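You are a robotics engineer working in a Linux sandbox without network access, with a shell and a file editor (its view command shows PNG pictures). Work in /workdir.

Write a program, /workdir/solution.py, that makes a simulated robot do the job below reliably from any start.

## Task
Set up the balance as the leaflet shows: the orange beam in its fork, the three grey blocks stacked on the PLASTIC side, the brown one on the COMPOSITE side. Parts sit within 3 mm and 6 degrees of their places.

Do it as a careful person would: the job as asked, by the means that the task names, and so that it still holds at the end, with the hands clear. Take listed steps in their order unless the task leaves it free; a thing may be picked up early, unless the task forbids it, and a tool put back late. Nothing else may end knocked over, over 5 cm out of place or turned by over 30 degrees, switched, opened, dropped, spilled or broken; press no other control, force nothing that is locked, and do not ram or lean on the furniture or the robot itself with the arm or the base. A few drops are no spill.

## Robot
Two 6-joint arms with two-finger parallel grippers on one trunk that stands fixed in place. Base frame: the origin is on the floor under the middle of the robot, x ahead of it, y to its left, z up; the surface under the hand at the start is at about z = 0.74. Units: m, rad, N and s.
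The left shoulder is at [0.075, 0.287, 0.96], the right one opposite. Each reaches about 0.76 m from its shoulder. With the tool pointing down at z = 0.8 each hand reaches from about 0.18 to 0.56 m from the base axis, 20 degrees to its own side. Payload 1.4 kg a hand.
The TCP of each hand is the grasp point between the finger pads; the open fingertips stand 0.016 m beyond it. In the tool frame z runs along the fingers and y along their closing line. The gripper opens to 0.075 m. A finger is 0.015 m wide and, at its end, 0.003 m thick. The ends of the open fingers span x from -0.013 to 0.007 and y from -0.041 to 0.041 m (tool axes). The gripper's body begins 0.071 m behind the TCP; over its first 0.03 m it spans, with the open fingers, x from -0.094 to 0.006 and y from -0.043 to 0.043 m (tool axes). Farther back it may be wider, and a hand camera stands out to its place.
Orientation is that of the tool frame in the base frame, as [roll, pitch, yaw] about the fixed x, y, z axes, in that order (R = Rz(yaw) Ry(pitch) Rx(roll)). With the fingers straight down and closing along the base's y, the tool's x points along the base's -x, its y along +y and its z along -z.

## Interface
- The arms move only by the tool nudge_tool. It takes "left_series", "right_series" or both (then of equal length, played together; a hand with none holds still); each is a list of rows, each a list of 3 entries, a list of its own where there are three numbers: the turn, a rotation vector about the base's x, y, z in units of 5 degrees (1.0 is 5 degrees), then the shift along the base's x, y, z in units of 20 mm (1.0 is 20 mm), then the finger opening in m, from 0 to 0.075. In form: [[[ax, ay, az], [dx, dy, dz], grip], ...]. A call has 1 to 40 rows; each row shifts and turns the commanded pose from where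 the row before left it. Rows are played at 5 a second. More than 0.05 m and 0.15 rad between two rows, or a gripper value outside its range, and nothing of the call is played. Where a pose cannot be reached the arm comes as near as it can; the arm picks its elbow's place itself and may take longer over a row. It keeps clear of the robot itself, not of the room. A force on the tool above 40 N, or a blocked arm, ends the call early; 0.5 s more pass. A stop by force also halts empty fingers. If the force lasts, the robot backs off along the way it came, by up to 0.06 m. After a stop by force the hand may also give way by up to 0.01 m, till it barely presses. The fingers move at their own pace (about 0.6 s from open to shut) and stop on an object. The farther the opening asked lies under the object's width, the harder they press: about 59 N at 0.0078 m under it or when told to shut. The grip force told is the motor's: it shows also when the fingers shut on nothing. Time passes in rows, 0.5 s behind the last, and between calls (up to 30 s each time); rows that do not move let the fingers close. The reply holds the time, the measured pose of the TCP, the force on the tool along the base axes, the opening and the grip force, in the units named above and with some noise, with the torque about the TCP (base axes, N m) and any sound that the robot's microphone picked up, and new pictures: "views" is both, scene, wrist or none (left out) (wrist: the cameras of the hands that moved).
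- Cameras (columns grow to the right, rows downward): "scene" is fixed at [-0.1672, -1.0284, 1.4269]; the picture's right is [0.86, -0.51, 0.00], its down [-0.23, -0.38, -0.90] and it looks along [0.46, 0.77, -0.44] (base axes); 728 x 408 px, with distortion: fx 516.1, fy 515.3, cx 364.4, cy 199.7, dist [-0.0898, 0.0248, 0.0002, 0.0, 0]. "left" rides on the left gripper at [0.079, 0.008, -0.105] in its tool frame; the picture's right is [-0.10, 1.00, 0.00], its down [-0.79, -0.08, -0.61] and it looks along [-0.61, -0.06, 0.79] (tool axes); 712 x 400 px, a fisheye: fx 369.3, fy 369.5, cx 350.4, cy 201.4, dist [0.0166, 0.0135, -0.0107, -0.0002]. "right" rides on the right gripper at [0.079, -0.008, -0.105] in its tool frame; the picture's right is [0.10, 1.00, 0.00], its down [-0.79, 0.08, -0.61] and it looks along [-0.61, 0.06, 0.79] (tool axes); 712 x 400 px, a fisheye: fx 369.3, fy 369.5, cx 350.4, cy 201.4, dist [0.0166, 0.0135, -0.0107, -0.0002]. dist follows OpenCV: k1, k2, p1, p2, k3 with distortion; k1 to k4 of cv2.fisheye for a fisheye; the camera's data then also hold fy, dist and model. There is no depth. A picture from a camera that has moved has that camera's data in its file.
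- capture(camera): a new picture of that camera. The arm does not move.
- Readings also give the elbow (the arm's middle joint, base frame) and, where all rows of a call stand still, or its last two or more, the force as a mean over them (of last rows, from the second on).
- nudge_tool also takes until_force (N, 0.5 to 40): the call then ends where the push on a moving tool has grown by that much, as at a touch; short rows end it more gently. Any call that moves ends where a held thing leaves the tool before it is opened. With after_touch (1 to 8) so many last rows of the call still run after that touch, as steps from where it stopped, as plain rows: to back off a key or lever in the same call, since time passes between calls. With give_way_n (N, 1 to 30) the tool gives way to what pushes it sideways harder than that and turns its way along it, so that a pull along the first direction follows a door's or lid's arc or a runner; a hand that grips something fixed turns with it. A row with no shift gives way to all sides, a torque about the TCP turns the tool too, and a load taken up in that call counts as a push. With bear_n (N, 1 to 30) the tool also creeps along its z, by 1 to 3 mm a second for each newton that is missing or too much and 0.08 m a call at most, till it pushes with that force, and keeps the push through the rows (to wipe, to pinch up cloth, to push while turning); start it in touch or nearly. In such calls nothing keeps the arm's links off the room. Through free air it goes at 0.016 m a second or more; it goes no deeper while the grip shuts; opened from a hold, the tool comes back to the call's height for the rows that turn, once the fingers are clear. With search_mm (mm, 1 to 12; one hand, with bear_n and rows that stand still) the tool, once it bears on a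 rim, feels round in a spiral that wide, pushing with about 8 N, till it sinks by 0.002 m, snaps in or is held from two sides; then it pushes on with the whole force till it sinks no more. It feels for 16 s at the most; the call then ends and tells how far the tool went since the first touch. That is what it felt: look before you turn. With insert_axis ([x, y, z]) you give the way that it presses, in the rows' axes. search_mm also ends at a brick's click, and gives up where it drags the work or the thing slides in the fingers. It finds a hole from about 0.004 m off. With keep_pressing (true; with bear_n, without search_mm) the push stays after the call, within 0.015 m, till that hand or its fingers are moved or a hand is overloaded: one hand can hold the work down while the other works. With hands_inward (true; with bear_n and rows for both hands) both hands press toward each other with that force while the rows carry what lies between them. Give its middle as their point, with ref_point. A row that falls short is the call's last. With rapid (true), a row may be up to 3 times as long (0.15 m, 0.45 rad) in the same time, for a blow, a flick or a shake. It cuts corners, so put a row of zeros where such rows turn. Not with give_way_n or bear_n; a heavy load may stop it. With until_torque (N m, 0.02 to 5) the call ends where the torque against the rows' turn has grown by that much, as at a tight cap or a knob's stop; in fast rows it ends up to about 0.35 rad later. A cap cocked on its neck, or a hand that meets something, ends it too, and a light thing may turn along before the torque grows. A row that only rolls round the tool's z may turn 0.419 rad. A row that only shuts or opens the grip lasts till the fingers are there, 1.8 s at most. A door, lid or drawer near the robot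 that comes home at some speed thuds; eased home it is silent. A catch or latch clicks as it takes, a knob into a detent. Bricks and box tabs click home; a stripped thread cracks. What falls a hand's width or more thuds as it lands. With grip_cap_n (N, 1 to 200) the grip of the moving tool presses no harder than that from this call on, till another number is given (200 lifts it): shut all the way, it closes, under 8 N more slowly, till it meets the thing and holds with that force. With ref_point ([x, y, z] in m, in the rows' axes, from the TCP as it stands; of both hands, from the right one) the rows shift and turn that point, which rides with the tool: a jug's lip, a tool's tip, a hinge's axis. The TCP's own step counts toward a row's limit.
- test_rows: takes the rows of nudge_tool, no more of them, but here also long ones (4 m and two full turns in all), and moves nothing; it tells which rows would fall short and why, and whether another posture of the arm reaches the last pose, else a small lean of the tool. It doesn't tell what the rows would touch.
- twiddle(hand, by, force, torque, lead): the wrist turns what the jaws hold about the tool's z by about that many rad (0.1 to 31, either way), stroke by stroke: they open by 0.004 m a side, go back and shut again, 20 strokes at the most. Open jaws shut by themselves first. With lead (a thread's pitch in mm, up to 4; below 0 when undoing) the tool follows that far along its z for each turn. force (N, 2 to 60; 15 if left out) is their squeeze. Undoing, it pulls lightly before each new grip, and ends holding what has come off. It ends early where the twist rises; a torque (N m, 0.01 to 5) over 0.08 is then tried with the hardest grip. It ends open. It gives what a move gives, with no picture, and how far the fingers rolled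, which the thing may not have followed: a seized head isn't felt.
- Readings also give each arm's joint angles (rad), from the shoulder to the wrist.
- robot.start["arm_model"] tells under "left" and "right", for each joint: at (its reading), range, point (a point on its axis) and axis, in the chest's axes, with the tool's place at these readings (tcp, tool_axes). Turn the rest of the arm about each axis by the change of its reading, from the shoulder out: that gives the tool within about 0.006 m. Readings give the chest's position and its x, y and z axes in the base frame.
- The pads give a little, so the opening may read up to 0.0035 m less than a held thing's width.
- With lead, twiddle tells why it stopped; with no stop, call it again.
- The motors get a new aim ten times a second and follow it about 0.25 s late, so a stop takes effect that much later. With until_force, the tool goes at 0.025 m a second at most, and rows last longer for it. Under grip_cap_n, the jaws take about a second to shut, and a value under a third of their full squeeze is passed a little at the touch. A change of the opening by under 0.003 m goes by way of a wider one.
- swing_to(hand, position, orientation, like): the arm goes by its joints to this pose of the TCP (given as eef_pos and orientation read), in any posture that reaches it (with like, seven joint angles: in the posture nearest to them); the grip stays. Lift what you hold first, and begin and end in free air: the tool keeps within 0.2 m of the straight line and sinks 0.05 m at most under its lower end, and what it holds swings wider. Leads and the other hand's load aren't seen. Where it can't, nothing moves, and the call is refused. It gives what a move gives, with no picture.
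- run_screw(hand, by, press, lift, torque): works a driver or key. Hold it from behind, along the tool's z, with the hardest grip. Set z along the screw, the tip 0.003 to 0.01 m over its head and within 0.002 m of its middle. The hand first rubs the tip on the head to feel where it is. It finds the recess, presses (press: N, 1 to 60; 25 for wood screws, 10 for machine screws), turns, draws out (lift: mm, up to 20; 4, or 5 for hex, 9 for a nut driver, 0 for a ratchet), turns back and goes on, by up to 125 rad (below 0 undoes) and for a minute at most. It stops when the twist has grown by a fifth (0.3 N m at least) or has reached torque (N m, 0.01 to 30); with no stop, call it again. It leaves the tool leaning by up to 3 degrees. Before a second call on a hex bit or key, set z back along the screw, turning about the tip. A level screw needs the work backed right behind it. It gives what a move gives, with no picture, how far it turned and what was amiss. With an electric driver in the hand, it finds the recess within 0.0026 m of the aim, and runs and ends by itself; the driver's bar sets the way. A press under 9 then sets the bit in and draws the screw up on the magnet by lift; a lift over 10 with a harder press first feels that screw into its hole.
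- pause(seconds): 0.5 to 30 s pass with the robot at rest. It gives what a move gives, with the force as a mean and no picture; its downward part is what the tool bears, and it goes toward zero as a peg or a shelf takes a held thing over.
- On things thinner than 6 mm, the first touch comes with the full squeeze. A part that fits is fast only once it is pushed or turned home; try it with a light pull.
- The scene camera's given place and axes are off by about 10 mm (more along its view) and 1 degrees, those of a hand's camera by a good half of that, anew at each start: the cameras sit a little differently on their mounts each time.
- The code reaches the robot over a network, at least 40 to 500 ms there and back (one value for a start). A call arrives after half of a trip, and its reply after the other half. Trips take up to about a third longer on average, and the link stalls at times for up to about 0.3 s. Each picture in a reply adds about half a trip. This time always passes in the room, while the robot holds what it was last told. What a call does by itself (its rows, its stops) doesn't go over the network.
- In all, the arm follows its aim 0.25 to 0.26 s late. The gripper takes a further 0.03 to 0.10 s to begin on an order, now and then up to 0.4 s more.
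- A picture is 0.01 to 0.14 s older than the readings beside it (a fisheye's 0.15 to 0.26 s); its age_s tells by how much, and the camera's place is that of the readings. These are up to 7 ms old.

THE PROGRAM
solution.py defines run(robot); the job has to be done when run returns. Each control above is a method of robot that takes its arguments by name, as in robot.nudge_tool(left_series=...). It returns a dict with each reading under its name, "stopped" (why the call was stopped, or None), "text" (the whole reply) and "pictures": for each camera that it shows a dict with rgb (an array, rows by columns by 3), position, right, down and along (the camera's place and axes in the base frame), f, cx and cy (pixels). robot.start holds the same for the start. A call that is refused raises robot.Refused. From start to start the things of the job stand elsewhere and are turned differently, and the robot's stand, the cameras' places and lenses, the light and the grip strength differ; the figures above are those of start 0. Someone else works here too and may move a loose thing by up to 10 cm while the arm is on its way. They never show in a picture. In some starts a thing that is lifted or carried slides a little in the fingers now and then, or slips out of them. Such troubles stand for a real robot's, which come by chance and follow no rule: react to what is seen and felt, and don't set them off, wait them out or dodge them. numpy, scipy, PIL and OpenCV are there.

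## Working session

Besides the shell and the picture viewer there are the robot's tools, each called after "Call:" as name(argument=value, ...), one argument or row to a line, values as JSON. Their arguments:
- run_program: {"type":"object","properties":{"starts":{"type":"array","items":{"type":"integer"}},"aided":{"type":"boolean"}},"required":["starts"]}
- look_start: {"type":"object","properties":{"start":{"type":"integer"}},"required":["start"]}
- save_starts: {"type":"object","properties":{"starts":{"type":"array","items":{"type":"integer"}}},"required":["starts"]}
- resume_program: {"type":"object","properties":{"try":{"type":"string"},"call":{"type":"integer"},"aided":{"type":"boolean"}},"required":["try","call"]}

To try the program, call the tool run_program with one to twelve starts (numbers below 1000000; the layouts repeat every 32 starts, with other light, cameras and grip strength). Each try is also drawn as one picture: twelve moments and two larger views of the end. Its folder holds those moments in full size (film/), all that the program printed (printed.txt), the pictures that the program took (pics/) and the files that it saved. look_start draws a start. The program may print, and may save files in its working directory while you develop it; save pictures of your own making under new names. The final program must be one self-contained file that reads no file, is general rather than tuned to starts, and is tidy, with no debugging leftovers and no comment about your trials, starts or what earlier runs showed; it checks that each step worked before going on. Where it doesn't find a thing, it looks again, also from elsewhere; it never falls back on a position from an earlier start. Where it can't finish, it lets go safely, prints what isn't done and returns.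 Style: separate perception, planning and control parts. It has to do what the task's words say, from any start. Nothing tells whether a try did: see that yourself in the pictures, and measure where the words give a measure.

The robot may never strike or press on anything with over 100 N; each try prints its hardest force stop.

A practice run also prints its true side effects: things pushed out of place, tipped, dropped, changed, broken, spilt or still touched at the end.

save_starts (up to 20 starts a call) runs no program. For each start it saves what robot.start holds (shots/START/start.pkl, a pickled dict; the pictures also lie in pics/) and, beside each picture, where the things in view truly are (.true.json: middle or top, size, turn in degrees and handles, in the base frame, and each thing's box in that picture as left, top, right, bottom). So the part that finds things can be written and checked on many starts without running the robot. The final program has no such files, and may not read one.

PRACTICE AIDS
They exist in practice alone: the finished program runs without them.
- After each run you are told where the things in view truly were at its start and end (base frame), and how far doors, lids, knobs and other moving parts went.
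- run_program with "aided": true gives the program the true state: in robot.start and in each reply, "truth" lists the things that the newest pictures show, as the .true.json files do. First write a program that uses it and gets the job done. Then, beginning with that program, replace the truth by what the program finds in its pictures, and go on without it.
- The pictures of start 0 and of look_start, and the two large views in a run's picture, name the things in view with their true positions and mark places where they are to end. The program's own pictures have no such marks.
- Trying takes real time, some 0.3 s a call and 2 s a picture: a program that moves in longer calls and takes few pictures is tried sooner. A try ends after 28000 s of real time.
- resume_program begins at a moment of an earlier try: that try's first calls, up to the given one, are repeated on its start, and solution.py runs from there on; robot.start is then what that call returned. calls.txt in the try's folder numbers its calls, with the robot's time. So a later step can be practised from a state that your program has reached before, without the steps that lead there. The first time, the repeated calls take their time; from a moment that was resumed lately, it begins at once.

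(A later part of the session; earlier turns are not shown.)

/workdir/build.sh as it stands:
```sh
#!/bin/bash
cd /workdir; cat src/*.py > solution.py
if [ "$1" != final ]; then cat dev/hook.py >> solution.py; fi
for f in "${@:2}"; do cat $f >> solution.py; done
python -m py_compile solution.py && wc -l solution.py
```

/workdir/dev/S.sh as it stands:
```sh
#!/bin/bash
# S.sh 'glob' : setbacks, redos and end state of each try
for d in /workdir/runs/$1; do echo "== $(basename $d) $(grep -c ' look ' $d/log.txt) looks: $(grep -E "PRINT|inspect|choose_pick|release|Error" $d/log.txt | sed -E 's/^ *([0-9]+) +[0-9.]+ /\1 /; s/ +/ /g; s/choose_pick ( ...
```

Call:
run_program(
  starts=[212,213,214,215,216,217,218,219,220,221,222,223],
)

```text
start 212: the program ran to its end; ended at 548 s after 256 calls; force stops 0; side effects: none; picture: runs/030_start212/film.png
truly, at the start (base frame, m): orange beam middle [0.723, 0.278, 0.781], turned 89.0 degrees; plastic block middle [0.499, -0.352, 0.75], turned -81.0 degrees; plastic block middle [0.51, -0.549, 0.75], turned -96.0 degrees; plastic block middle [0.482, -0.107, 0.75], turned -131.0 degrees; composite block middle [0.555, -0.438, 0.75], turned 76.0 degrees; vice jaw middle [0.232, -0.83, 0.95], slid to -0.0 (shut 0.0, open 0.08); vice screw bar middle [0.157, -0.83, 0.926], turned to -0.0 degrees (shut 0.0, open 200.0); balance stand middle [0.627, -0.06, 0.796], turned -90.0 degrees
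truly, at the end (base frame, m): orange beam middle [0.627, -0.06, 0.807], turned 90.0 degrees; plastic block middle [0.627, 0.064, 0.8], turned -90.0 degrees; plastic block middle [0.626, 0.064, 0.82], turned -90.0 degrees; plastic block middle [0.626, 0.065, 0.78], turned -90.0 degrees; composite block middle [0.628, -0.185, 0.78], turned 90.0 degrees
truly, parts that move: vice jaw slides from 0 (shut) to 80 (open) mm: -0 at the start, -0 to -0 on the way, -0 at the end; vice screw bar turns from 0 (shut) to 200 (open) degrees: -0 at the start, -0 to -0 on the way, -0 at the end
Setback: the grey is no longer where it was.

start 213: the program ran to its end; ended at 491 s after 228 calls; force stops 0; side effects: none; picture: runs/030_start213/film.png
truly, at the start (base frame, m): orange beam middle [0.609, 0.302, 0.781], turned 10.0 degrees; plastic block middle [0.436, -0.038, 0.75], turned -123.0 degrees; plastic block middle [0.451, -0.371, 0.75], turned 104.0 degrees; plastic block middle [0.437, 0.088, 0.75], turned 14.0 degrees; composite block middle [0.455, -0.197, 0.75], turned -115.0 degrees; balance stand middle [0.577, 0.04, 0.796], turned -90.0 degrees; balance leaflet middle [0.644, -0.349, 0.873], turned -89.0 degrees
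truly, at the end (base frame, m): orange beam middle [0.577, 0.04, 0.807], turned -90.0 degrees; plastic block middle [0.577, 0.165, 0.801], turned -90.0 degrees; plastic block middle [0.577, 0.165, 0.821], turned 90.0 degrees; plastic block middle [0.576, 0.166, 0.781], turned 90.0 degrees; composite block middle [0.577, -0.085, 0.779], turned -89.0 degrees; vice jaw middle [0.182, -0.73, 0.95], slid to -0.0 (shut 0.0, open 0.08); balance leaflet middle [0.644, -0.349, 0.873], turned -89.0 degrees
truly, parts that move: vice jaw slides from 0 (shut) to 80 (open) mm: -0 at the start, -0 to -0 on the way, -0 at the end; vice screw bar turns from 0 (shut) to 200 (open) degrees: -0 at the start, -0 to -0 on the way, -0 at the end
Setback: the right arm was stopped (stopped in row 28 (right hand): the held thing left the tool; the commanded pose is now the measured one).

start 214: the program ran to its end; ended at 434 s after 211 calls; force stops 0; side effects: none; picture: runs/030_start214/film.png
truly, at the start (base frame, m): orange beam middle [0.549, 0.264, 0.781], turned 169.0 degrees; plastic block middle [0.373, -0.068, 0.75], turned 177.0 degrees; plastic block middle [0.399, -0.241, 0.75], turned 146.0 degrees; plastic block middle [0.393, 0.058, 0.75], turned 133.0 degrees; composite block middle [0.429, -0.464, 0.75], turned -64.0 degrees; balance stand middle [0.527, -0.01, 0.796], turned -90.0 degrees; balance leaflet middle [0.646, -0.395, 0.873], turned -90.0 degrees
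truly, at the end (base frame, m): orange beam middle [0.527, -0.01, 0.807], turned 90.0 degrees; plastic block middle [0.526, 0.115, 0.8], turned -90.0 degrees; plastic block middle [0.526, 0.115, 0.82], turned 90.0 degrees; plastic block middle [0.526, 0.116, 0.78], turned 90.0 degrees; composite block middle [0.526, -0.135, 0.78], turned -90.0 degrees; balance leaflet middle [0.646, -0.395, 0.873], turned -90.0 degrees; vice jaw middle [0.132, -0.78, 0.95], slid to -0.0 (shut 0.0, open 0.08)
truly, parts that move: vice jaw slides from 0 (shut) to 80 (open) mm: -0 at the start, -0 to -0 on the way, -0 at the end; vice screw bar turns from 0 (shut) to 200 (open) degrees: -0 at the start, -0 to -0 on the way, -0 at the end

start 215: the program ran to its end; ended at 628 s after 374 calls; force stops 0; side effects: none; picture: runs/030_start215/film.png
truly, at the start (base frame, m): orange beam middle [0.683, 0.532, 0.781], turned -68.0 degrees; plastic block middle [0.493, 0.032, 0.75], turned -119.0 degrees; plastic block middle [0.485, -0.341, 0.75], turned 29.0 degrees; plastic block middle [0.49, 0.209, 0.75], turned 144.0 degrees; composite block middle [0.554, -0.219, 0.75], turned 113.0 degrees; balance stand middle [0.627, 0.14, 0.796], turned -90.0 degrees
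truly, at the end (base frame, m): orange beam middle [0.625, 0.14, 0.807], turned -90.0 degrees; plastic block middle [0.625, 0.264, 0.8], turned -90.0 degrees; plastic block middle [0.626, 0.265, 0.82], turned 90.0 degrees; plastic block middle [0.625, 0.265, 0.78], turned 90.0 degrees; composite block middle [0.625, 0.015, 0.78], turned 90.0 degrees; vice jaw middle [0.232, -0.63, 0.95], slid to -0.0 (shut 0.0, open 0.08); vice screw bar middle [0.158, -0.63, 0.926], turned to -0.0 degrees (shut 0.0, open 200.0)
truly, parts that move: vice jaw slides from 0 (shut) to 80 (open) mm: -0 at the start, -0 to -0 on the way, -0 at the end; vice screw bar turns from 0 (shut) to 200 (open) degrees: -0 at the start, -0 to -0 on the way, -0 at the end
Setback: the beam would not go to its place.
Setback: the beam would not go to its place.
Setback: the beam would not go to its place.

start 216: the program ran to its end; ended at 483 s after 243 calls; force stops 0; side effects: none; picture: runs/030_start216/film.png
truly, at the start (base frame, m): orange beam middle [0.517, 0.421, 0.781], turned 122.0 degrees; plastic block middle [0.461, -0.151, 0.75], turned 34.0 degrees; plastic block middle [0.486, -0.46, 0.75], turned 102.0 degrees; plastic block middle [0.436, 0.04, 0.75], turned 133.0 degrees; composite block middle [0.415, -0.284, 0.75], turned -12.0 degrees; balance leaflet middle [0.696, -0.345, 0.873], turned -90.0 degrees; balance stand middle [0.577, 0.04, 0.796], turned -90.0 degrees
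truly, at the end (base frame, m): orange beam middle [0.577, 0.04, 0.807], turned 90.0 degrees; plastic block middle [0.576, 0.164, 0.8], turned 90.0 degrees; plastic block middle [0.576, 0.164, 0.82], turned 90.0 degrees; plastic block middle [0.576, 0.165, 0.78], turned 90.0 degrees; composite block middle [0.576, -0.084, 0.78], turned -90.0 degrees; vice jaw middle [0.182, -0.73, 0.95], slid to -0.0 (shut 0.0, open 0.08); vice screw bar middle [0.108, -0.73, 0.926], turned to -0.0 degrees (shut 0.0, open 200.0); balance leaflet middle [0.696, -0.345, 0.873], turned -90.0 degrees
truly, parts that move: vice jaw slides from 0 (shut) to 80 (open) mm: -0 at the start, -0 to -0 on the way, -0 at the end; vice screw bar turns from 0 (shut) to 200 (open) degrees: -0 at the start, -0 to -0 on the way, -0 at the end
Setback: the beam is no longer where it was.

start 217: the program ran to its end; ended at 513 s after 241 calls; force stops 0; side effects: none; picture: runs/030_start217/film.png
truly, at the start (base frame, m): orange beam middle [0.7, 0.364, 0.781], turned -79.0 degrees; plastic block middle [0.579, -0.299, 0.75], turned 70.0 degrees; plastic block middle [0.537, -0.499, 0.75], turned -21.0 degrees; plastic block middle [0.495, 0.283, 0.75], turned 14.0 degrees; composite block middle [0.465, -0.095, 0.75], turned -119.0 degrees; vice jaw middle [0.232, -0.78, 0.95], slid to -0.0 (shut 0.0, open 0.08); vice screw bar middle [0.158, -0.78, 0.926], turned to -0.0 degrees (shut 0.0, open 200.0); balance stand middle [0.627, -0.01, 0.796], turned -90.0 degrees
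truly, at the end (base frame, m): orange beam middle [0.627, -0.01, 0.807], turned -90.0 degrees; plastic block middle [0.628, 0.114, 0.8], turned 90.0 degrees; plastic block middle [0.628, 0.114, 0.82], turned 90.0 degrees; plastic block middle [0.628, 0.115, 0.78], turned 90.0 degrees; composite block middle [0.626, -0.135, 0.78], turned -90.0 degrees; vice jaw middle [0.232, -0.78, 0.95], slid to -0.0 (shut 0.0, open 0.08)
truly, parts that move: vice jaw slides from 0 (shut) to 80 (open) mm: -0 at the start, -0 to -0 on the way, -0 at the end; vice screw bar turns from 0 (shut) to 200 (open) degrees: -0 at the start, -0 to -0 on the way, -0 at the end

start 218: the program ran to its end; ended at 527 s after 228 calls; force stops 0; side effects: none; picture: runs/030_start218/film.png
truly, at the start (base frame, m): orange beam middle [0.565, 0.295, 0.781], turned -37.0 degrees; plastic block middle [0.528, -0.262, 0.75], turned 97.0 degrees; plastic block middle [0.488, -0.452, 0.75], turned -141.0 degrees; plastic block middle [0.442, 0.075, 0.75], turned -42.0 degrees; composite block middle [0.417, -0.206, 0.75], turned -25.0 degrees; balance stand middle [0.577, -0.01, 0.796], turned -90.0 degrees; balance leaflet middle [0.696, -0.395, 0.873], turned -90.0 degrees
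truly, at the end (base frame, m): orange beam middle [0.577, -0.01, 0.807], turned -90.0 degrees; plastic block middle [0.577, 0.114, 0.8], turned 90.0 degrees; plastic block middle [0.578, 0.114, 0.82], turned -90.0 degrees; plastic block middle [0.577, 0.115, 0.78], turned -90.0 degrees; composite block middle [0.576, -0.135, 0.78], turned -91.0 degrees; vice jaw middle [0.182, -0.78, 0.95], slid to -0.0 (shut 0.0, open 0.08); balance leaflet middle [0.696, -0.395, 0.873], turned -90.0 degrees; vice screw bar middle [0.108, -0.78, 0.926], turned to -0.0 degrees (shut 0.0, open 200.0)
truly, parts that move: vice jaw slides from 0 (shut) to 80 (open) mm: -0 at the start, -0 to -0 on the way, -0 at the end; vice screw bar turns from 0 (shut) to 200 (open) degrees: -0 at the start, -0 to -0 on the way, -0 at the end

start 219: the program ran to its end; ended at 619 s after 304 calls; force stops 0; side effects: none; picture: runs/030_start219/film.png
truly, at the start (base frame, m): orange beam middle [0.482, 0.4, 0.781], turned 146.0 degrees; plastic block middle [0.473, -0.217, 0.75], turned -175.0 degrees; plastic block middle [0.42, -0.329, 0.75], turned -175.0 degrees; plastic block middle [0.411, 0.044, 0.75], turned 175.0 degrees; composite block middle [0.374, -0.129, 0.75], turned -121.0 degrees; vice jaw middle [0.132, -0.73, 0.95], slid to -0.0 (shut 0.0, open 0.08); balance stand middle [0.527, 0.04, 0.796], turned -90.0 degrees; vice screw bar middle [0.058, -0.73, 0.926], turned to -0.0 degrees (shut 0.0, open 200.0); balance leaflet middle [0.646, -0.345, 0.873], turned -90.0 degrees
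truly, at the end (base frame, m): orange beam middle [0.526, 0.04, 0.807], turned 90.0 degrees; plastic block middle [0.527, 0.165, 0.8], turned -90.0 degrees; plastic block middle [0.526, 0.165, 0.82], turned 90.0 degrees; plastic block middle [0.527, 0.164, 0.78], turned -90.0 degrees; composite block middle [0.526, -0.085, 0.78], turned -91.0 degrees; vice jaw middle [0.132, -0.73, 0.95], slid to -0.0 (shut 0.0, open 0.08); balance leaflet middle [0.646, -0.345, 0.873], turned -90.0 degrees; vice screw bar middle [0.058, -0.73, 0.926], turned to -0.0 degrees (shut 0.0, open 200.0)
truly, parts that move: vice jaw slides from 0 (shut) to 80 (open) mm: -0 at the start, -0 to -0 on the way, -0 at the end; vice screw bar turns from 0 (shut) to 200 (open) degrees: -0 at the start, -0 to -0 on the way, -0 at the end

start 220: the program ran to its end; ended at 413 s after 176 calls; force stops 0; side effects: none; picture: runs/030_start220/film.png
truly, at the start (base frame, m): orange beam middle [0.493, 0.301, 0.781], turned 15.0 degrees; plastic block middle [0.404, -0.154, 0.75], turned -113.0 degrees; plastic block middle [0.461, -0.521, 0.75], turned -130.0 degrees; plastic block middle [0.384, 0.046, 0.75], turned 4.0 degrees; composite block middle [0.466, -0.41, 0.75], turned -7.0 degrees; balance stand middle [0.527, -0.01, 0.796], turned -90.0 degrees; balance leaflet middle [0.646, -0.395, 0.873], turned -90.0 degrees
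truly, at the end (base frame, m): orange beam middle [0.527, -0.01, 0.807], turned -90.0 degrees; plastic block middle [0.527, 0.115, 0.799], turned -90.0 degrees; plastic block middle [0.528, 0.115, 0.819], turned -90.0 degrees; plastic block middle [0.527, 0.115, 0.779], turned 90.0 degrees; composite block middle [0.526, -0.135, 0.781], turned 90.0 degrees; balance leaflet middle [0.646, -0.395, 0.873], turned -90.0 degrees; vice jaw middle [0.132, -0.78, 0.95], slid to -0.0 (shut 0.0, open 0.08)
truly, parts that move: vice jaw slides from 0 (shut) to 80 (open) mm: -0 at the start, -0 to -0 on the way, -0 at the end

start 221: the program ran to its end; ended at 630 s after 273 calls; force stops 0; side effects: none; picture: runs/030_start221/film.png
truly, at the start (base frame, m): orange beam middle [0.492, 0.458, 0.781], turned -15.0 degrees; plastic block middle [0.362, 0.005, 0.75], turned 2.0 degrees; plastic block middle [0.381, -0.313, 0.75], turned -125.0 degrees; plastic block middle [0.33, 0.176, 0.75], turned -38.0 degrees; composite block middle [0.41, -0.148, 0.75], turned -96.0 degrees; balance stand middle [0.477, 0.14, 0.796], turned -90.0 degrees; balance leaflet middle [0.596, -0.245, 0.873], turned -90.0 degrees
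truly, at the end (base frame, m): orange beam middle [0.477, 0.14, 0.807], turned -90.0 degrees; plastic block middle [0.476, 0.266, 0.8], turned 90.0 degrees; plastic block middle [0.477, 0.266, 0.82], turned -90.0 degrees; plastic block middle [0.477, 0.266, 0.78], turned -90.0 degrees; composite block middle [0.476, 0.014, 0.78], turned -90.0 degrees; vice jaw middle [0.082, -0.63, 0.95], slid to -0.0 (shut 0.0, open 0.08); balance leaflet middle [0.596, -0.245, 0.873], turned -90.0 degrees; balance stand middle [0.477, 0.14, 0.796], turned -90.0 degrees
truly, parts that move: vice jaw slides from 0 (shut) to 80 (open) mm: -0 at the start, -0 to -0 on the way, -0 at the end; vice screw bar turns from 0 (shut) to 200 (open) degrees: -0 at the start, -0 to -0 on the way, -0 at the end
Setback: the beam is no longer where it was.
Setback: the right arm was stopped (stopped in row 18 (right hand): the held thing left the tool; the commanded pose is now the measured one).
Setback: the left arm was stopped (stopped in row 8 (left hand): the held thing left the tool; the commanded pose is now the measured one).

start 222: the program ran to its end; ended at 476 s after 226 calls; force stops 0; side effects: none; picture: runs/030_start222/film.png
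truly, at the start (base frame, m): orange beam middle [0.618, 0.323, 0.781], turned 171.0 degrees; plastic block middle [0.437, -0.185, 0.75], turned -49.0 degrees; plastic block middle [0.456, -0.454, 0.75], turned -15.0 degrees; plastic block middle [0.449, 0.021, 0.75], turned 49.0 degrees; composite block middle [0.469, -0.316, 0.75], turned -33.0 degrees; balance stand middle [0.577, -0.01, 0.796], turned -90.0 degrees; balance leaflet middle [0.677, -0.397, 0.873], turned -90.0 degrees
truly, at the end (base frame, m): orange beam middle [0.577, -0.01, 0.807], turned 90.0 degrees; plastic block middle [0.577, 0.115, 0.8], turned 90.0 degrees; plastic block middle [0.577, 0.114, 0.82], turned 90.0 degrees; plastic block middle [0.577, 0.115, 0.78], turned 90.0 degrees; composite block middle [0.577, -0.135, 0.78], turned -90.0 degrees; vice jaw middle [0.182, -0.78, 0.95], slid to -0.0 (shut 0.0, open 0.08); balance leaflet middle [0.677, -0.397, 0.873], turned -90.0 degrees
truly, parts that move: vice jaw slides from 0 (shut) to 80 (open) mm: -0 at the start, -0 to -0 on the way, -0 at the end; vice screw bar turns from 0 (shut) to 200 (open) degrees: -0 at the start, -0 to -0 on the way, -0 at the end

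start 223: the program ran to its end; ended at 463 s after 187 calls; force stops 0; side effects: none; picture: runs/030_start223/film.png
truly, at the start (base frame, m): orange beam middle [0.619, 0.286, 0.781], turned 121.0 degrees; plastic block middle [0.437, -0.243, 0.75], turned -18.0 degrees; plastic block middle [0.516, -0.556, 0.75], turned 1.0 degrees; plastic block middle [0.435, -0.103, 0.75], turned 179.0 degrees; composite block middle [0.454, -0.366, 0.75], turned 21.0 degrees; balance stand middle [0.577, -0.06, 0.796], turned -90.0 degrees
truly, at the end (base frame, m): orange beam middle [0.577, -0.06, 0.807], turned 90.0 degrees; plastic block middle [0.577, 0.066, 0.799], turned -89.0 degrees; plastic block middle [0.578, 0.065, 0.819], turned 90.0 degrees; plastic block middle [0.577, 0.066, 0.779], turned -90.0 degrees; composite block middle [0.576, -0.185, 0.781], turned 90.0 degrees; balance leaflet middle [0.687, -0.447, 0.873], turned -90.0 degrees
```

```bash
cd /workdir; export OMP_NUM_THREADS=1; for n in 23 55 87 119 151 183; do dev/S.sh "02*_start$n"; done; ./build.sh dev
```

```text
== 02*_start23  looks: 
== 02*_start55  looks: 
== 022_start87 139 looks:  18l6be 72 ! beam would not go to its place. 121 ! beam would not go to its place. 149 ! beam would not go to its place._ 165l12be+ 194?be 197r4be+ 231?be 234r4be+ 263r1br+ 292l0gr+ 325l0gr+ 351r0gr_ 374l0gr+ 403?gr
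== 024_start119 105 looks:  18l8be+ 47?be 50l3be+ 78?be 81l3be+ 111?be 114r1br+ 144l0gr 150 ! grey is no longer where it was. 152l0gr+ 182l0gr+ 212r0gr_ 236l0gr+ 271?gr
== 025_start151 87 looks:  18l8be+ 50?be 53l3be+ 80?be 83r1br+ 114?br 117l0gr+ 150?gr 153l0gr+ 176?gr 179r0gr_ 200l0gr+ 230?gr
== 028_start183 95 looks:  18l8be+ 58?be 61l3be+ 96?be 99r1br+ 129l0gr+ 158l0gr+ 184?gr 187r0gr_ 209l0gr+ 264?gr
2031 solution.pygrep: /workdir/runs/02*_start23/log.txt: No such file or directory
grep: /workdir/runs/02*_start23/log.txt: No such file or directory
grep: /workdir/runs/02*_start55/log.txt: No such file or directory
grep: /workdir/runs/02*_start55/log.txt: No such file or directory
```

View /workdir/runs/030_start215/film.png

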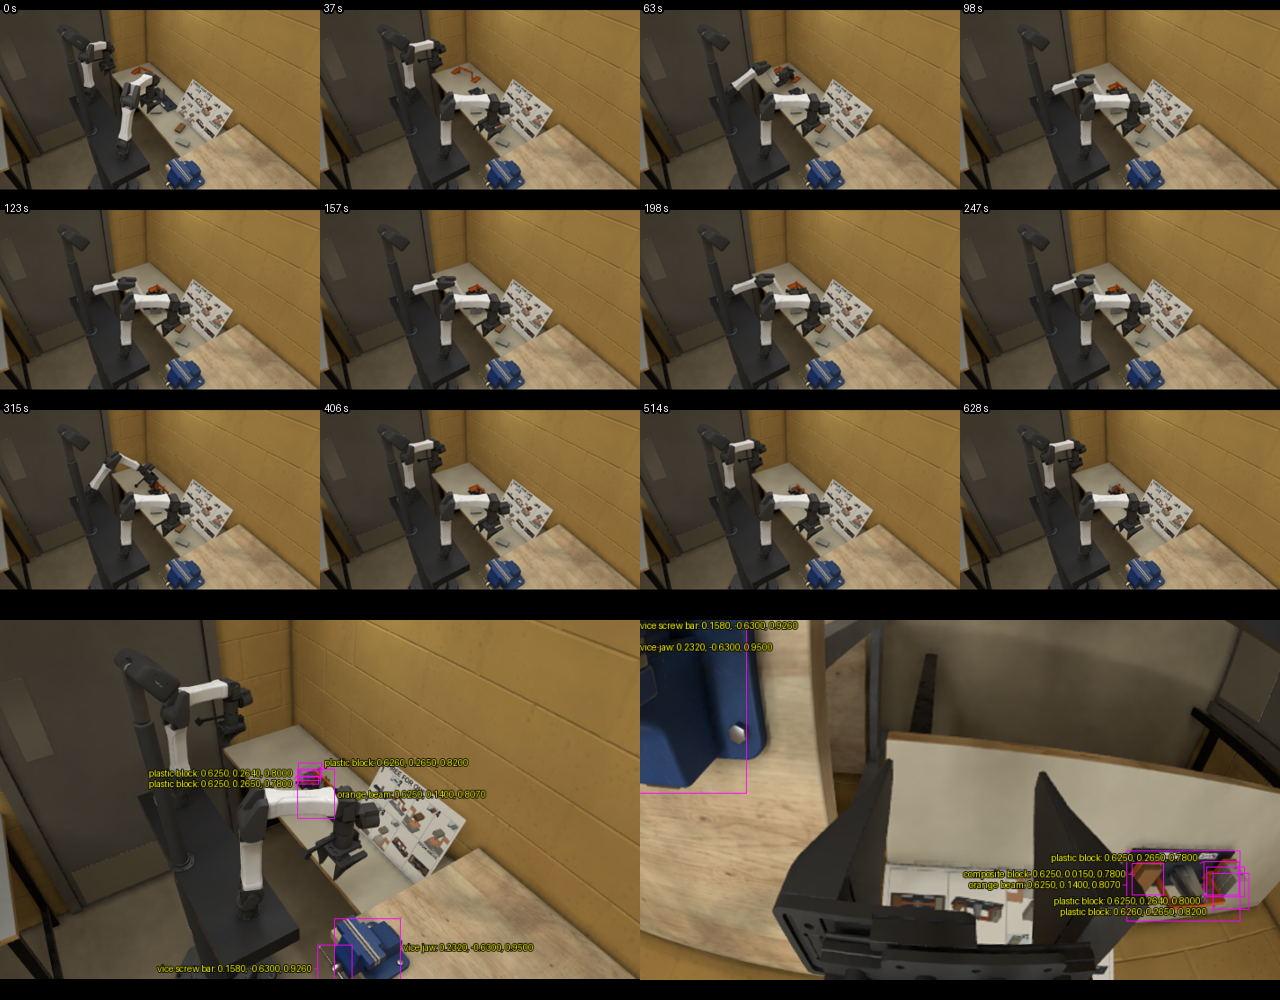

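Call:
run_program(
  starts=[215,23,55,1015,1047,1079],
  aided=true,
)

```text
start 215: the program ran to its end; ended at 517 s after 297 calls; force stops 0; side effects: none; picture: runs/031_start215/film.png
truly, at the start (base frame, m): orange beam middle [0.683, 0.532, 0.781], turned -68.0 degrees; plastic block middle [0.493, 0.032, 0.75], turned -119.0 degrees; plastic block middle [0.485, -0.341, 0.75], turned 29.0 degrees; plastic block middle [0.49, 0.209, 0.75], turned 144.0 degrees; composite block middle [0.554, -0.219, 0.75], turned 113.0 degrees; balance stand middle [0.627, 0.14, 0.796], turned -90.0 degrees
truly, at the end (base frame, m): orange beam middle [0.628, 0.14, 0.807], turned -90.0 degrees; plastic block middle [0.627, 0.265, 0.8], turned -89.0 degrees; plastic block middle [0.628, 0.265, 0.82], turned 90.0 degrees; plastic block middle [0.627, 0.265, 0.78], turned 90.0 degrees; composite block middle [0.627, 0.015, 0.78], turned 90.0 degrees; vice jaw middle [0.232, -0.63, 0.95], slid to -0.0 (shut 0.0, open 0.08); vice screw bar middle [0.158, -0.63, 0.926], turned to -0.0 degrees (shut 0.0, open 200.0)
truly, parts that move: vice jaw slides from 0 (shut) to 80 (open) mm: -0 at the start, -0 to -0 on the way, -0 at the end; vice screw bar turns from 0 (shut) to 200 (open) degrees: -0 at the start, -0 to -0 on the way, -0 at the end
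calls 297 time 517.1 placed 5

start 23: the program ran to its end; ended at 506 s after 257 calls; force stops 0; side effects: none; picture: runs/031_start23/film.png
truly, at the start (base frame, m): orange beam middle [0.683, 0.532, 0.781], turned -68.0 degrees; plastic block middle [0.493, 0.032, 0.75], turned -119.0 degrees; plastic block middle [0.485, -0.341, 0.75], turned 29.0 degrees; plastic block middle [0.49, 0.209, 0.75], turned 144.0 degrees; composite block middle [0.554, -0.219, 0.75], turned 113.0 degrees; balance stand middle [0.627, 0.14, 0.796], turned -90.0 degrees
truly, at the end (base frame, m): orange beam middle [0.628, 0.14, 0.807], turned -90.0 degrees; plastic block middle [0.627, 0.265, 0.8], turned -90.0 degrees; plastic block middle [0.626, 0.265, 0.82], turned 90.0 degrees; plastic block middle [0.628, 0.265, 0.78], turned 90.0 degrees; composite block middle [0.627, 0.015, 0.78], turned 90.0 degrees; vice jaw middle [0.232, -0.63, 0.95], slid to -0.0 (shut 0.0, open 0.08); vice screw bar middle [0.158, -0.63, 0.926], turned to -0.0 degrees (shut 0.0, open 200.0)
truly, parts that move: vice jaw slides from 0 (shut) to 80 (open) mm: -0 at the start, -0 to -0 on the way, -0 at the end; vice screw bar turns from 0 (shut) to 200 (open) degrees: -0 at the start, -0 to -0 on the way, -0 at the end
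Setback: the grey is no longer where it was.
calls 257 time 506.0 placed 5

start 55: the program ran to its end; ended at 456 s after 240 calls; force stops 0; side effects: none; picture: runs/031_start55/film.png
truly, at the start (base frame, m): orange beam middle [0.683, 0.532, 0.781], turned -68.0 degrees; plastic block middle [0.493, 0.032, 0.75], turned -119.0 degrees; plastic block middle [0.485, -0.34, 0.75], turned 29.0 degrees; plastic block middle [0.49, 0.209, 0.75], turned 144.0 degrees; composite block middle [0.554, -0.219, 0.75], turned 113.0 degrees; balance stand middle [0.627, 0.14, 0.796], turned -90.0 degrees
truly, at the end (base frame, m): orange beam middle [0.628, 0.14, 0.807], turned -90.0 degrees; plastic block middle [0.627, 0.266, 0.8], turned -90.0 degrees; plastic block middle [0.627, 0.265, 0.82], turned 90.0 degrees; plastic block middle [0.627, 0.266, 0.78], turned 90.0 degrees; composite block middle [0.627, 0.015, 0.78], turned 90.0 degrees; vice jaw middle [0.233, -0.63, 0.95], slid to -0.0 (shut 0.0, open 0.08); vice screw bar middle [0.158, -0.63, 0.926], turned to -0.0 degrees (shut 0.0, open 200.0)
truly, parts that move: vice jaw slides from 0 (shut) to 80 (open) mm: -0 at the start, -0 to -0 on the way, -0 at the end; vice screw bar turns from 0 (shut) to 200 (open) degrees: -0 at the start, -0 to -0 on the way, -0 at the end
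calls 240 time 456.0 placed 5

start 1015: the program ran to its end; ended at 1231 s after 621 calls; force stops 0; side effects: balance plastic0 is still touched; picture: runs/031_start1015/film.png
truly, at the start (base frame, m): orange beam middle [0.683, 0.532, 0.781], turned -68.0 degrees; plastic block middle [0.493, 0.032, 0.75], turned -119.0 degrees; plastic block middle [0.485, -0.341, 0.75], turned 29.0 degrees; plastic block middle [0.49, 0.209, 0.75], turned 144.0 degrees; composite block middle [0.554, -0.219, 0.75], turned 113.0 degrees; balance stand middle [0.627, 0.14, 0.796], turned -90.0 degrees
truly, at the end (base frame, m): orange beam middle [0.629, 0.142, 0.808], turned -90.0 degrees; plastic block middle [0.613, 0.371, 0.796], turned -85.0 degrees; plastic block middle [0.485, -0.341, 0.75], turned 29.0 degrees; plastic block middle [0.745, 0.354, 0.75], turned 83.0 degrees; composite block middle [0.629, 0.019, 0.772], turned 90.0 degrees; balance stand middle [0.627, 0.14, 0.796], turned -90.0 degrees; vice jaw middle [0.232, -0.63, 0.95], slid to -0.0 (shut 0.0, open 0.08); vice screw bar middle [0.158, -0.63, 0.926], turned to -0.0 degrees (shut 0.0, open 200.0)
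truly, parts that move: vice jaw slides from 0 (shut) to 80 (open) mm: -0 at the start, -0 to -0 on the way, -0 at the end; vice screw bar turns from 0 (shut) to 200 (open) degrees: -0 at the start, -0 to -0 on the way, -0 at the end
Setback: the grey would not go to its place.
Setback: the grey would not go to its place.
Setback: the grey would not go to its place.
Setback: the grey would not go to its place.
Setback: the grey has been moved.
Setback: the grey has been moved.
Setback: the grey has been moved.
Setback: the grey has been moved.
Setback: the grey would not go to its place.
Setback: the grey would not go to its place.
Setback: the grey would not go to its place.
Setback: the grey would not go to its place.
Setback: the grey would not go to its place.
Setback: the grey would not go to its place.
Setback: the grey has been moved.
Setback: the grey has been moved.
Setback: the grey has been moved.
Setback: the grey has been moved.
rve
    view = hand.picture()
  File "solution.py", line 1523, in picture
    return View(self.robot.capture(camera=self.side)["pictures"][self.side], self.camera)
                ~~~~~~~~~~~~~~~~~~^^^^^^^^^^^^^^^^^^
  File "solution.py", line 1964, in call
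    if DEV["n"] > 620: raise _Abort("too many calls")
                       ^^^^^^^^^^^^^^^^^^^^^^^^^^^^^^
<run_path>._Abort: too many calls

calls 621 time 1230.7 placed 2

start 1047: the program ran to its end; ended at 728 s after 365 calls; force stops 0; side effects: none; picture: runs/031_start1047/film.png
truly, at the start (base frame, m): orange beam middle [0.683, 0.532, 0.781], turned -68.0 degrees; plastic block middle [0.493, 0.032, 0.75], turned -119.0 degrees; plastic block middle [0.485, -0.341, 0.75], turned 29.0 degrees; plastic block middle [0.49, 0.209, 0.75], turned 144.0 degrees; composite block middle [0.554, -0.219, 0.75], turned 113.0 degrees
truly, at the end (base frame, m): orange beam middle [0.627, 0.14, 0.807], turned -90.0 degrees; plastic block middle [0.626, 0.265, 0.799], turned -90.0 degrees; plastic block middle [0.627, 0.265, 0.819], turned 90.0 degrees; plastic block middle [0.627, 0.265, 0.779], turned 90.0 degrees; composite block middle [0.626, 0.015, 0.781], turned 90.0 degrees; vice jaw middle [0.232, -0.63, 0.95], slid to -0.0 (shut 0.0, open 0.08); vice screw bar middle [0.158, -0.63, 0.926], turned to -0.0 degrees (shut 0.0, open 200.0)
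truly, parts that move: vice jaw slides from 0 (shut) to 80 (open) mm: -0 at the start, -0 to -0 on the way, -0 at the end; vice screw bar turns from 0 (shut) to 200 (open) degrees: -0 at the start, -0 to -0 on the way, -0 at the end
Setback: the left arm was stopped (stopped in row 16 (left hand): the held thing left the tool; the commanded pose is now the measured one).
Setback: the left arm was stopped (stopped in row 8 (left hand): the held thing left the tool; the commanded pose is now the measured one).
calls 365 time 728.3 placed 5

start 1079: the program ran to its end; ended at 542 s after 239 calls; force stops 0; side effects: none; picture: runs/031_start1079/film.png
truly, at the start (base frame, m): orange beam middle [0.683, 0.532, 0.781], turned -68.0 degrees; plastic block middle [0.493, 0.032, 0.75], turned -119.0 degrees; plastic block middle [0.485, -0.341, 0.75], turned 29.0 degrees; plastic block middle [0.49, 0.209, 0.75], turned 144.0 degrees; composite block middle [0.554, -0.219, 0.75], turned 113.0 degrees; vice jaw middle [0.232, -0.63, 0.95], slid to -0.0 (shut 0.0, open 0.08); vice screw bar middle [0.158, -0.63, 0.926], turned to -0.0 degrees (shut 0.0, open 200.0)
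truly, at the end (base frame, m): orange beam middle [0.627, 0.14, 0.807], turned -90.0 degrees; plastic block middle [0.627, 0.265, 0.8], turned -90.0 degrees; plastic block middle [0.626, 0.265, 0.82], turned 90.0 degrees; plastic block middle [0.627, 0.266, 0.78], turned 90.0 degrees; composite block middle [0.626, 0.015, 0.78], turned 90.0 degrees; vice jaw middle [0.232, -0.63, 0.95], slid to -0.0 (shut 0.0, open 0.08); vice screw bar middle [0.158, -0.63, 0.926], turned to -0.0 degrees (shut 0.0, open 200.0)
truly, parts that move: vice jaw slides from 0 (shut) to 80 (open) mm: -0 at the start, -0 to -0 on the way, -0 at the end; vice screw bar turns from 0 (shut) to 200 (open) degrees: -0 at the start, -0 to -0 on the way, -0 at the end
Setback: the grey is no longer where it was.
calls 239 time 542.2 placed 5
```

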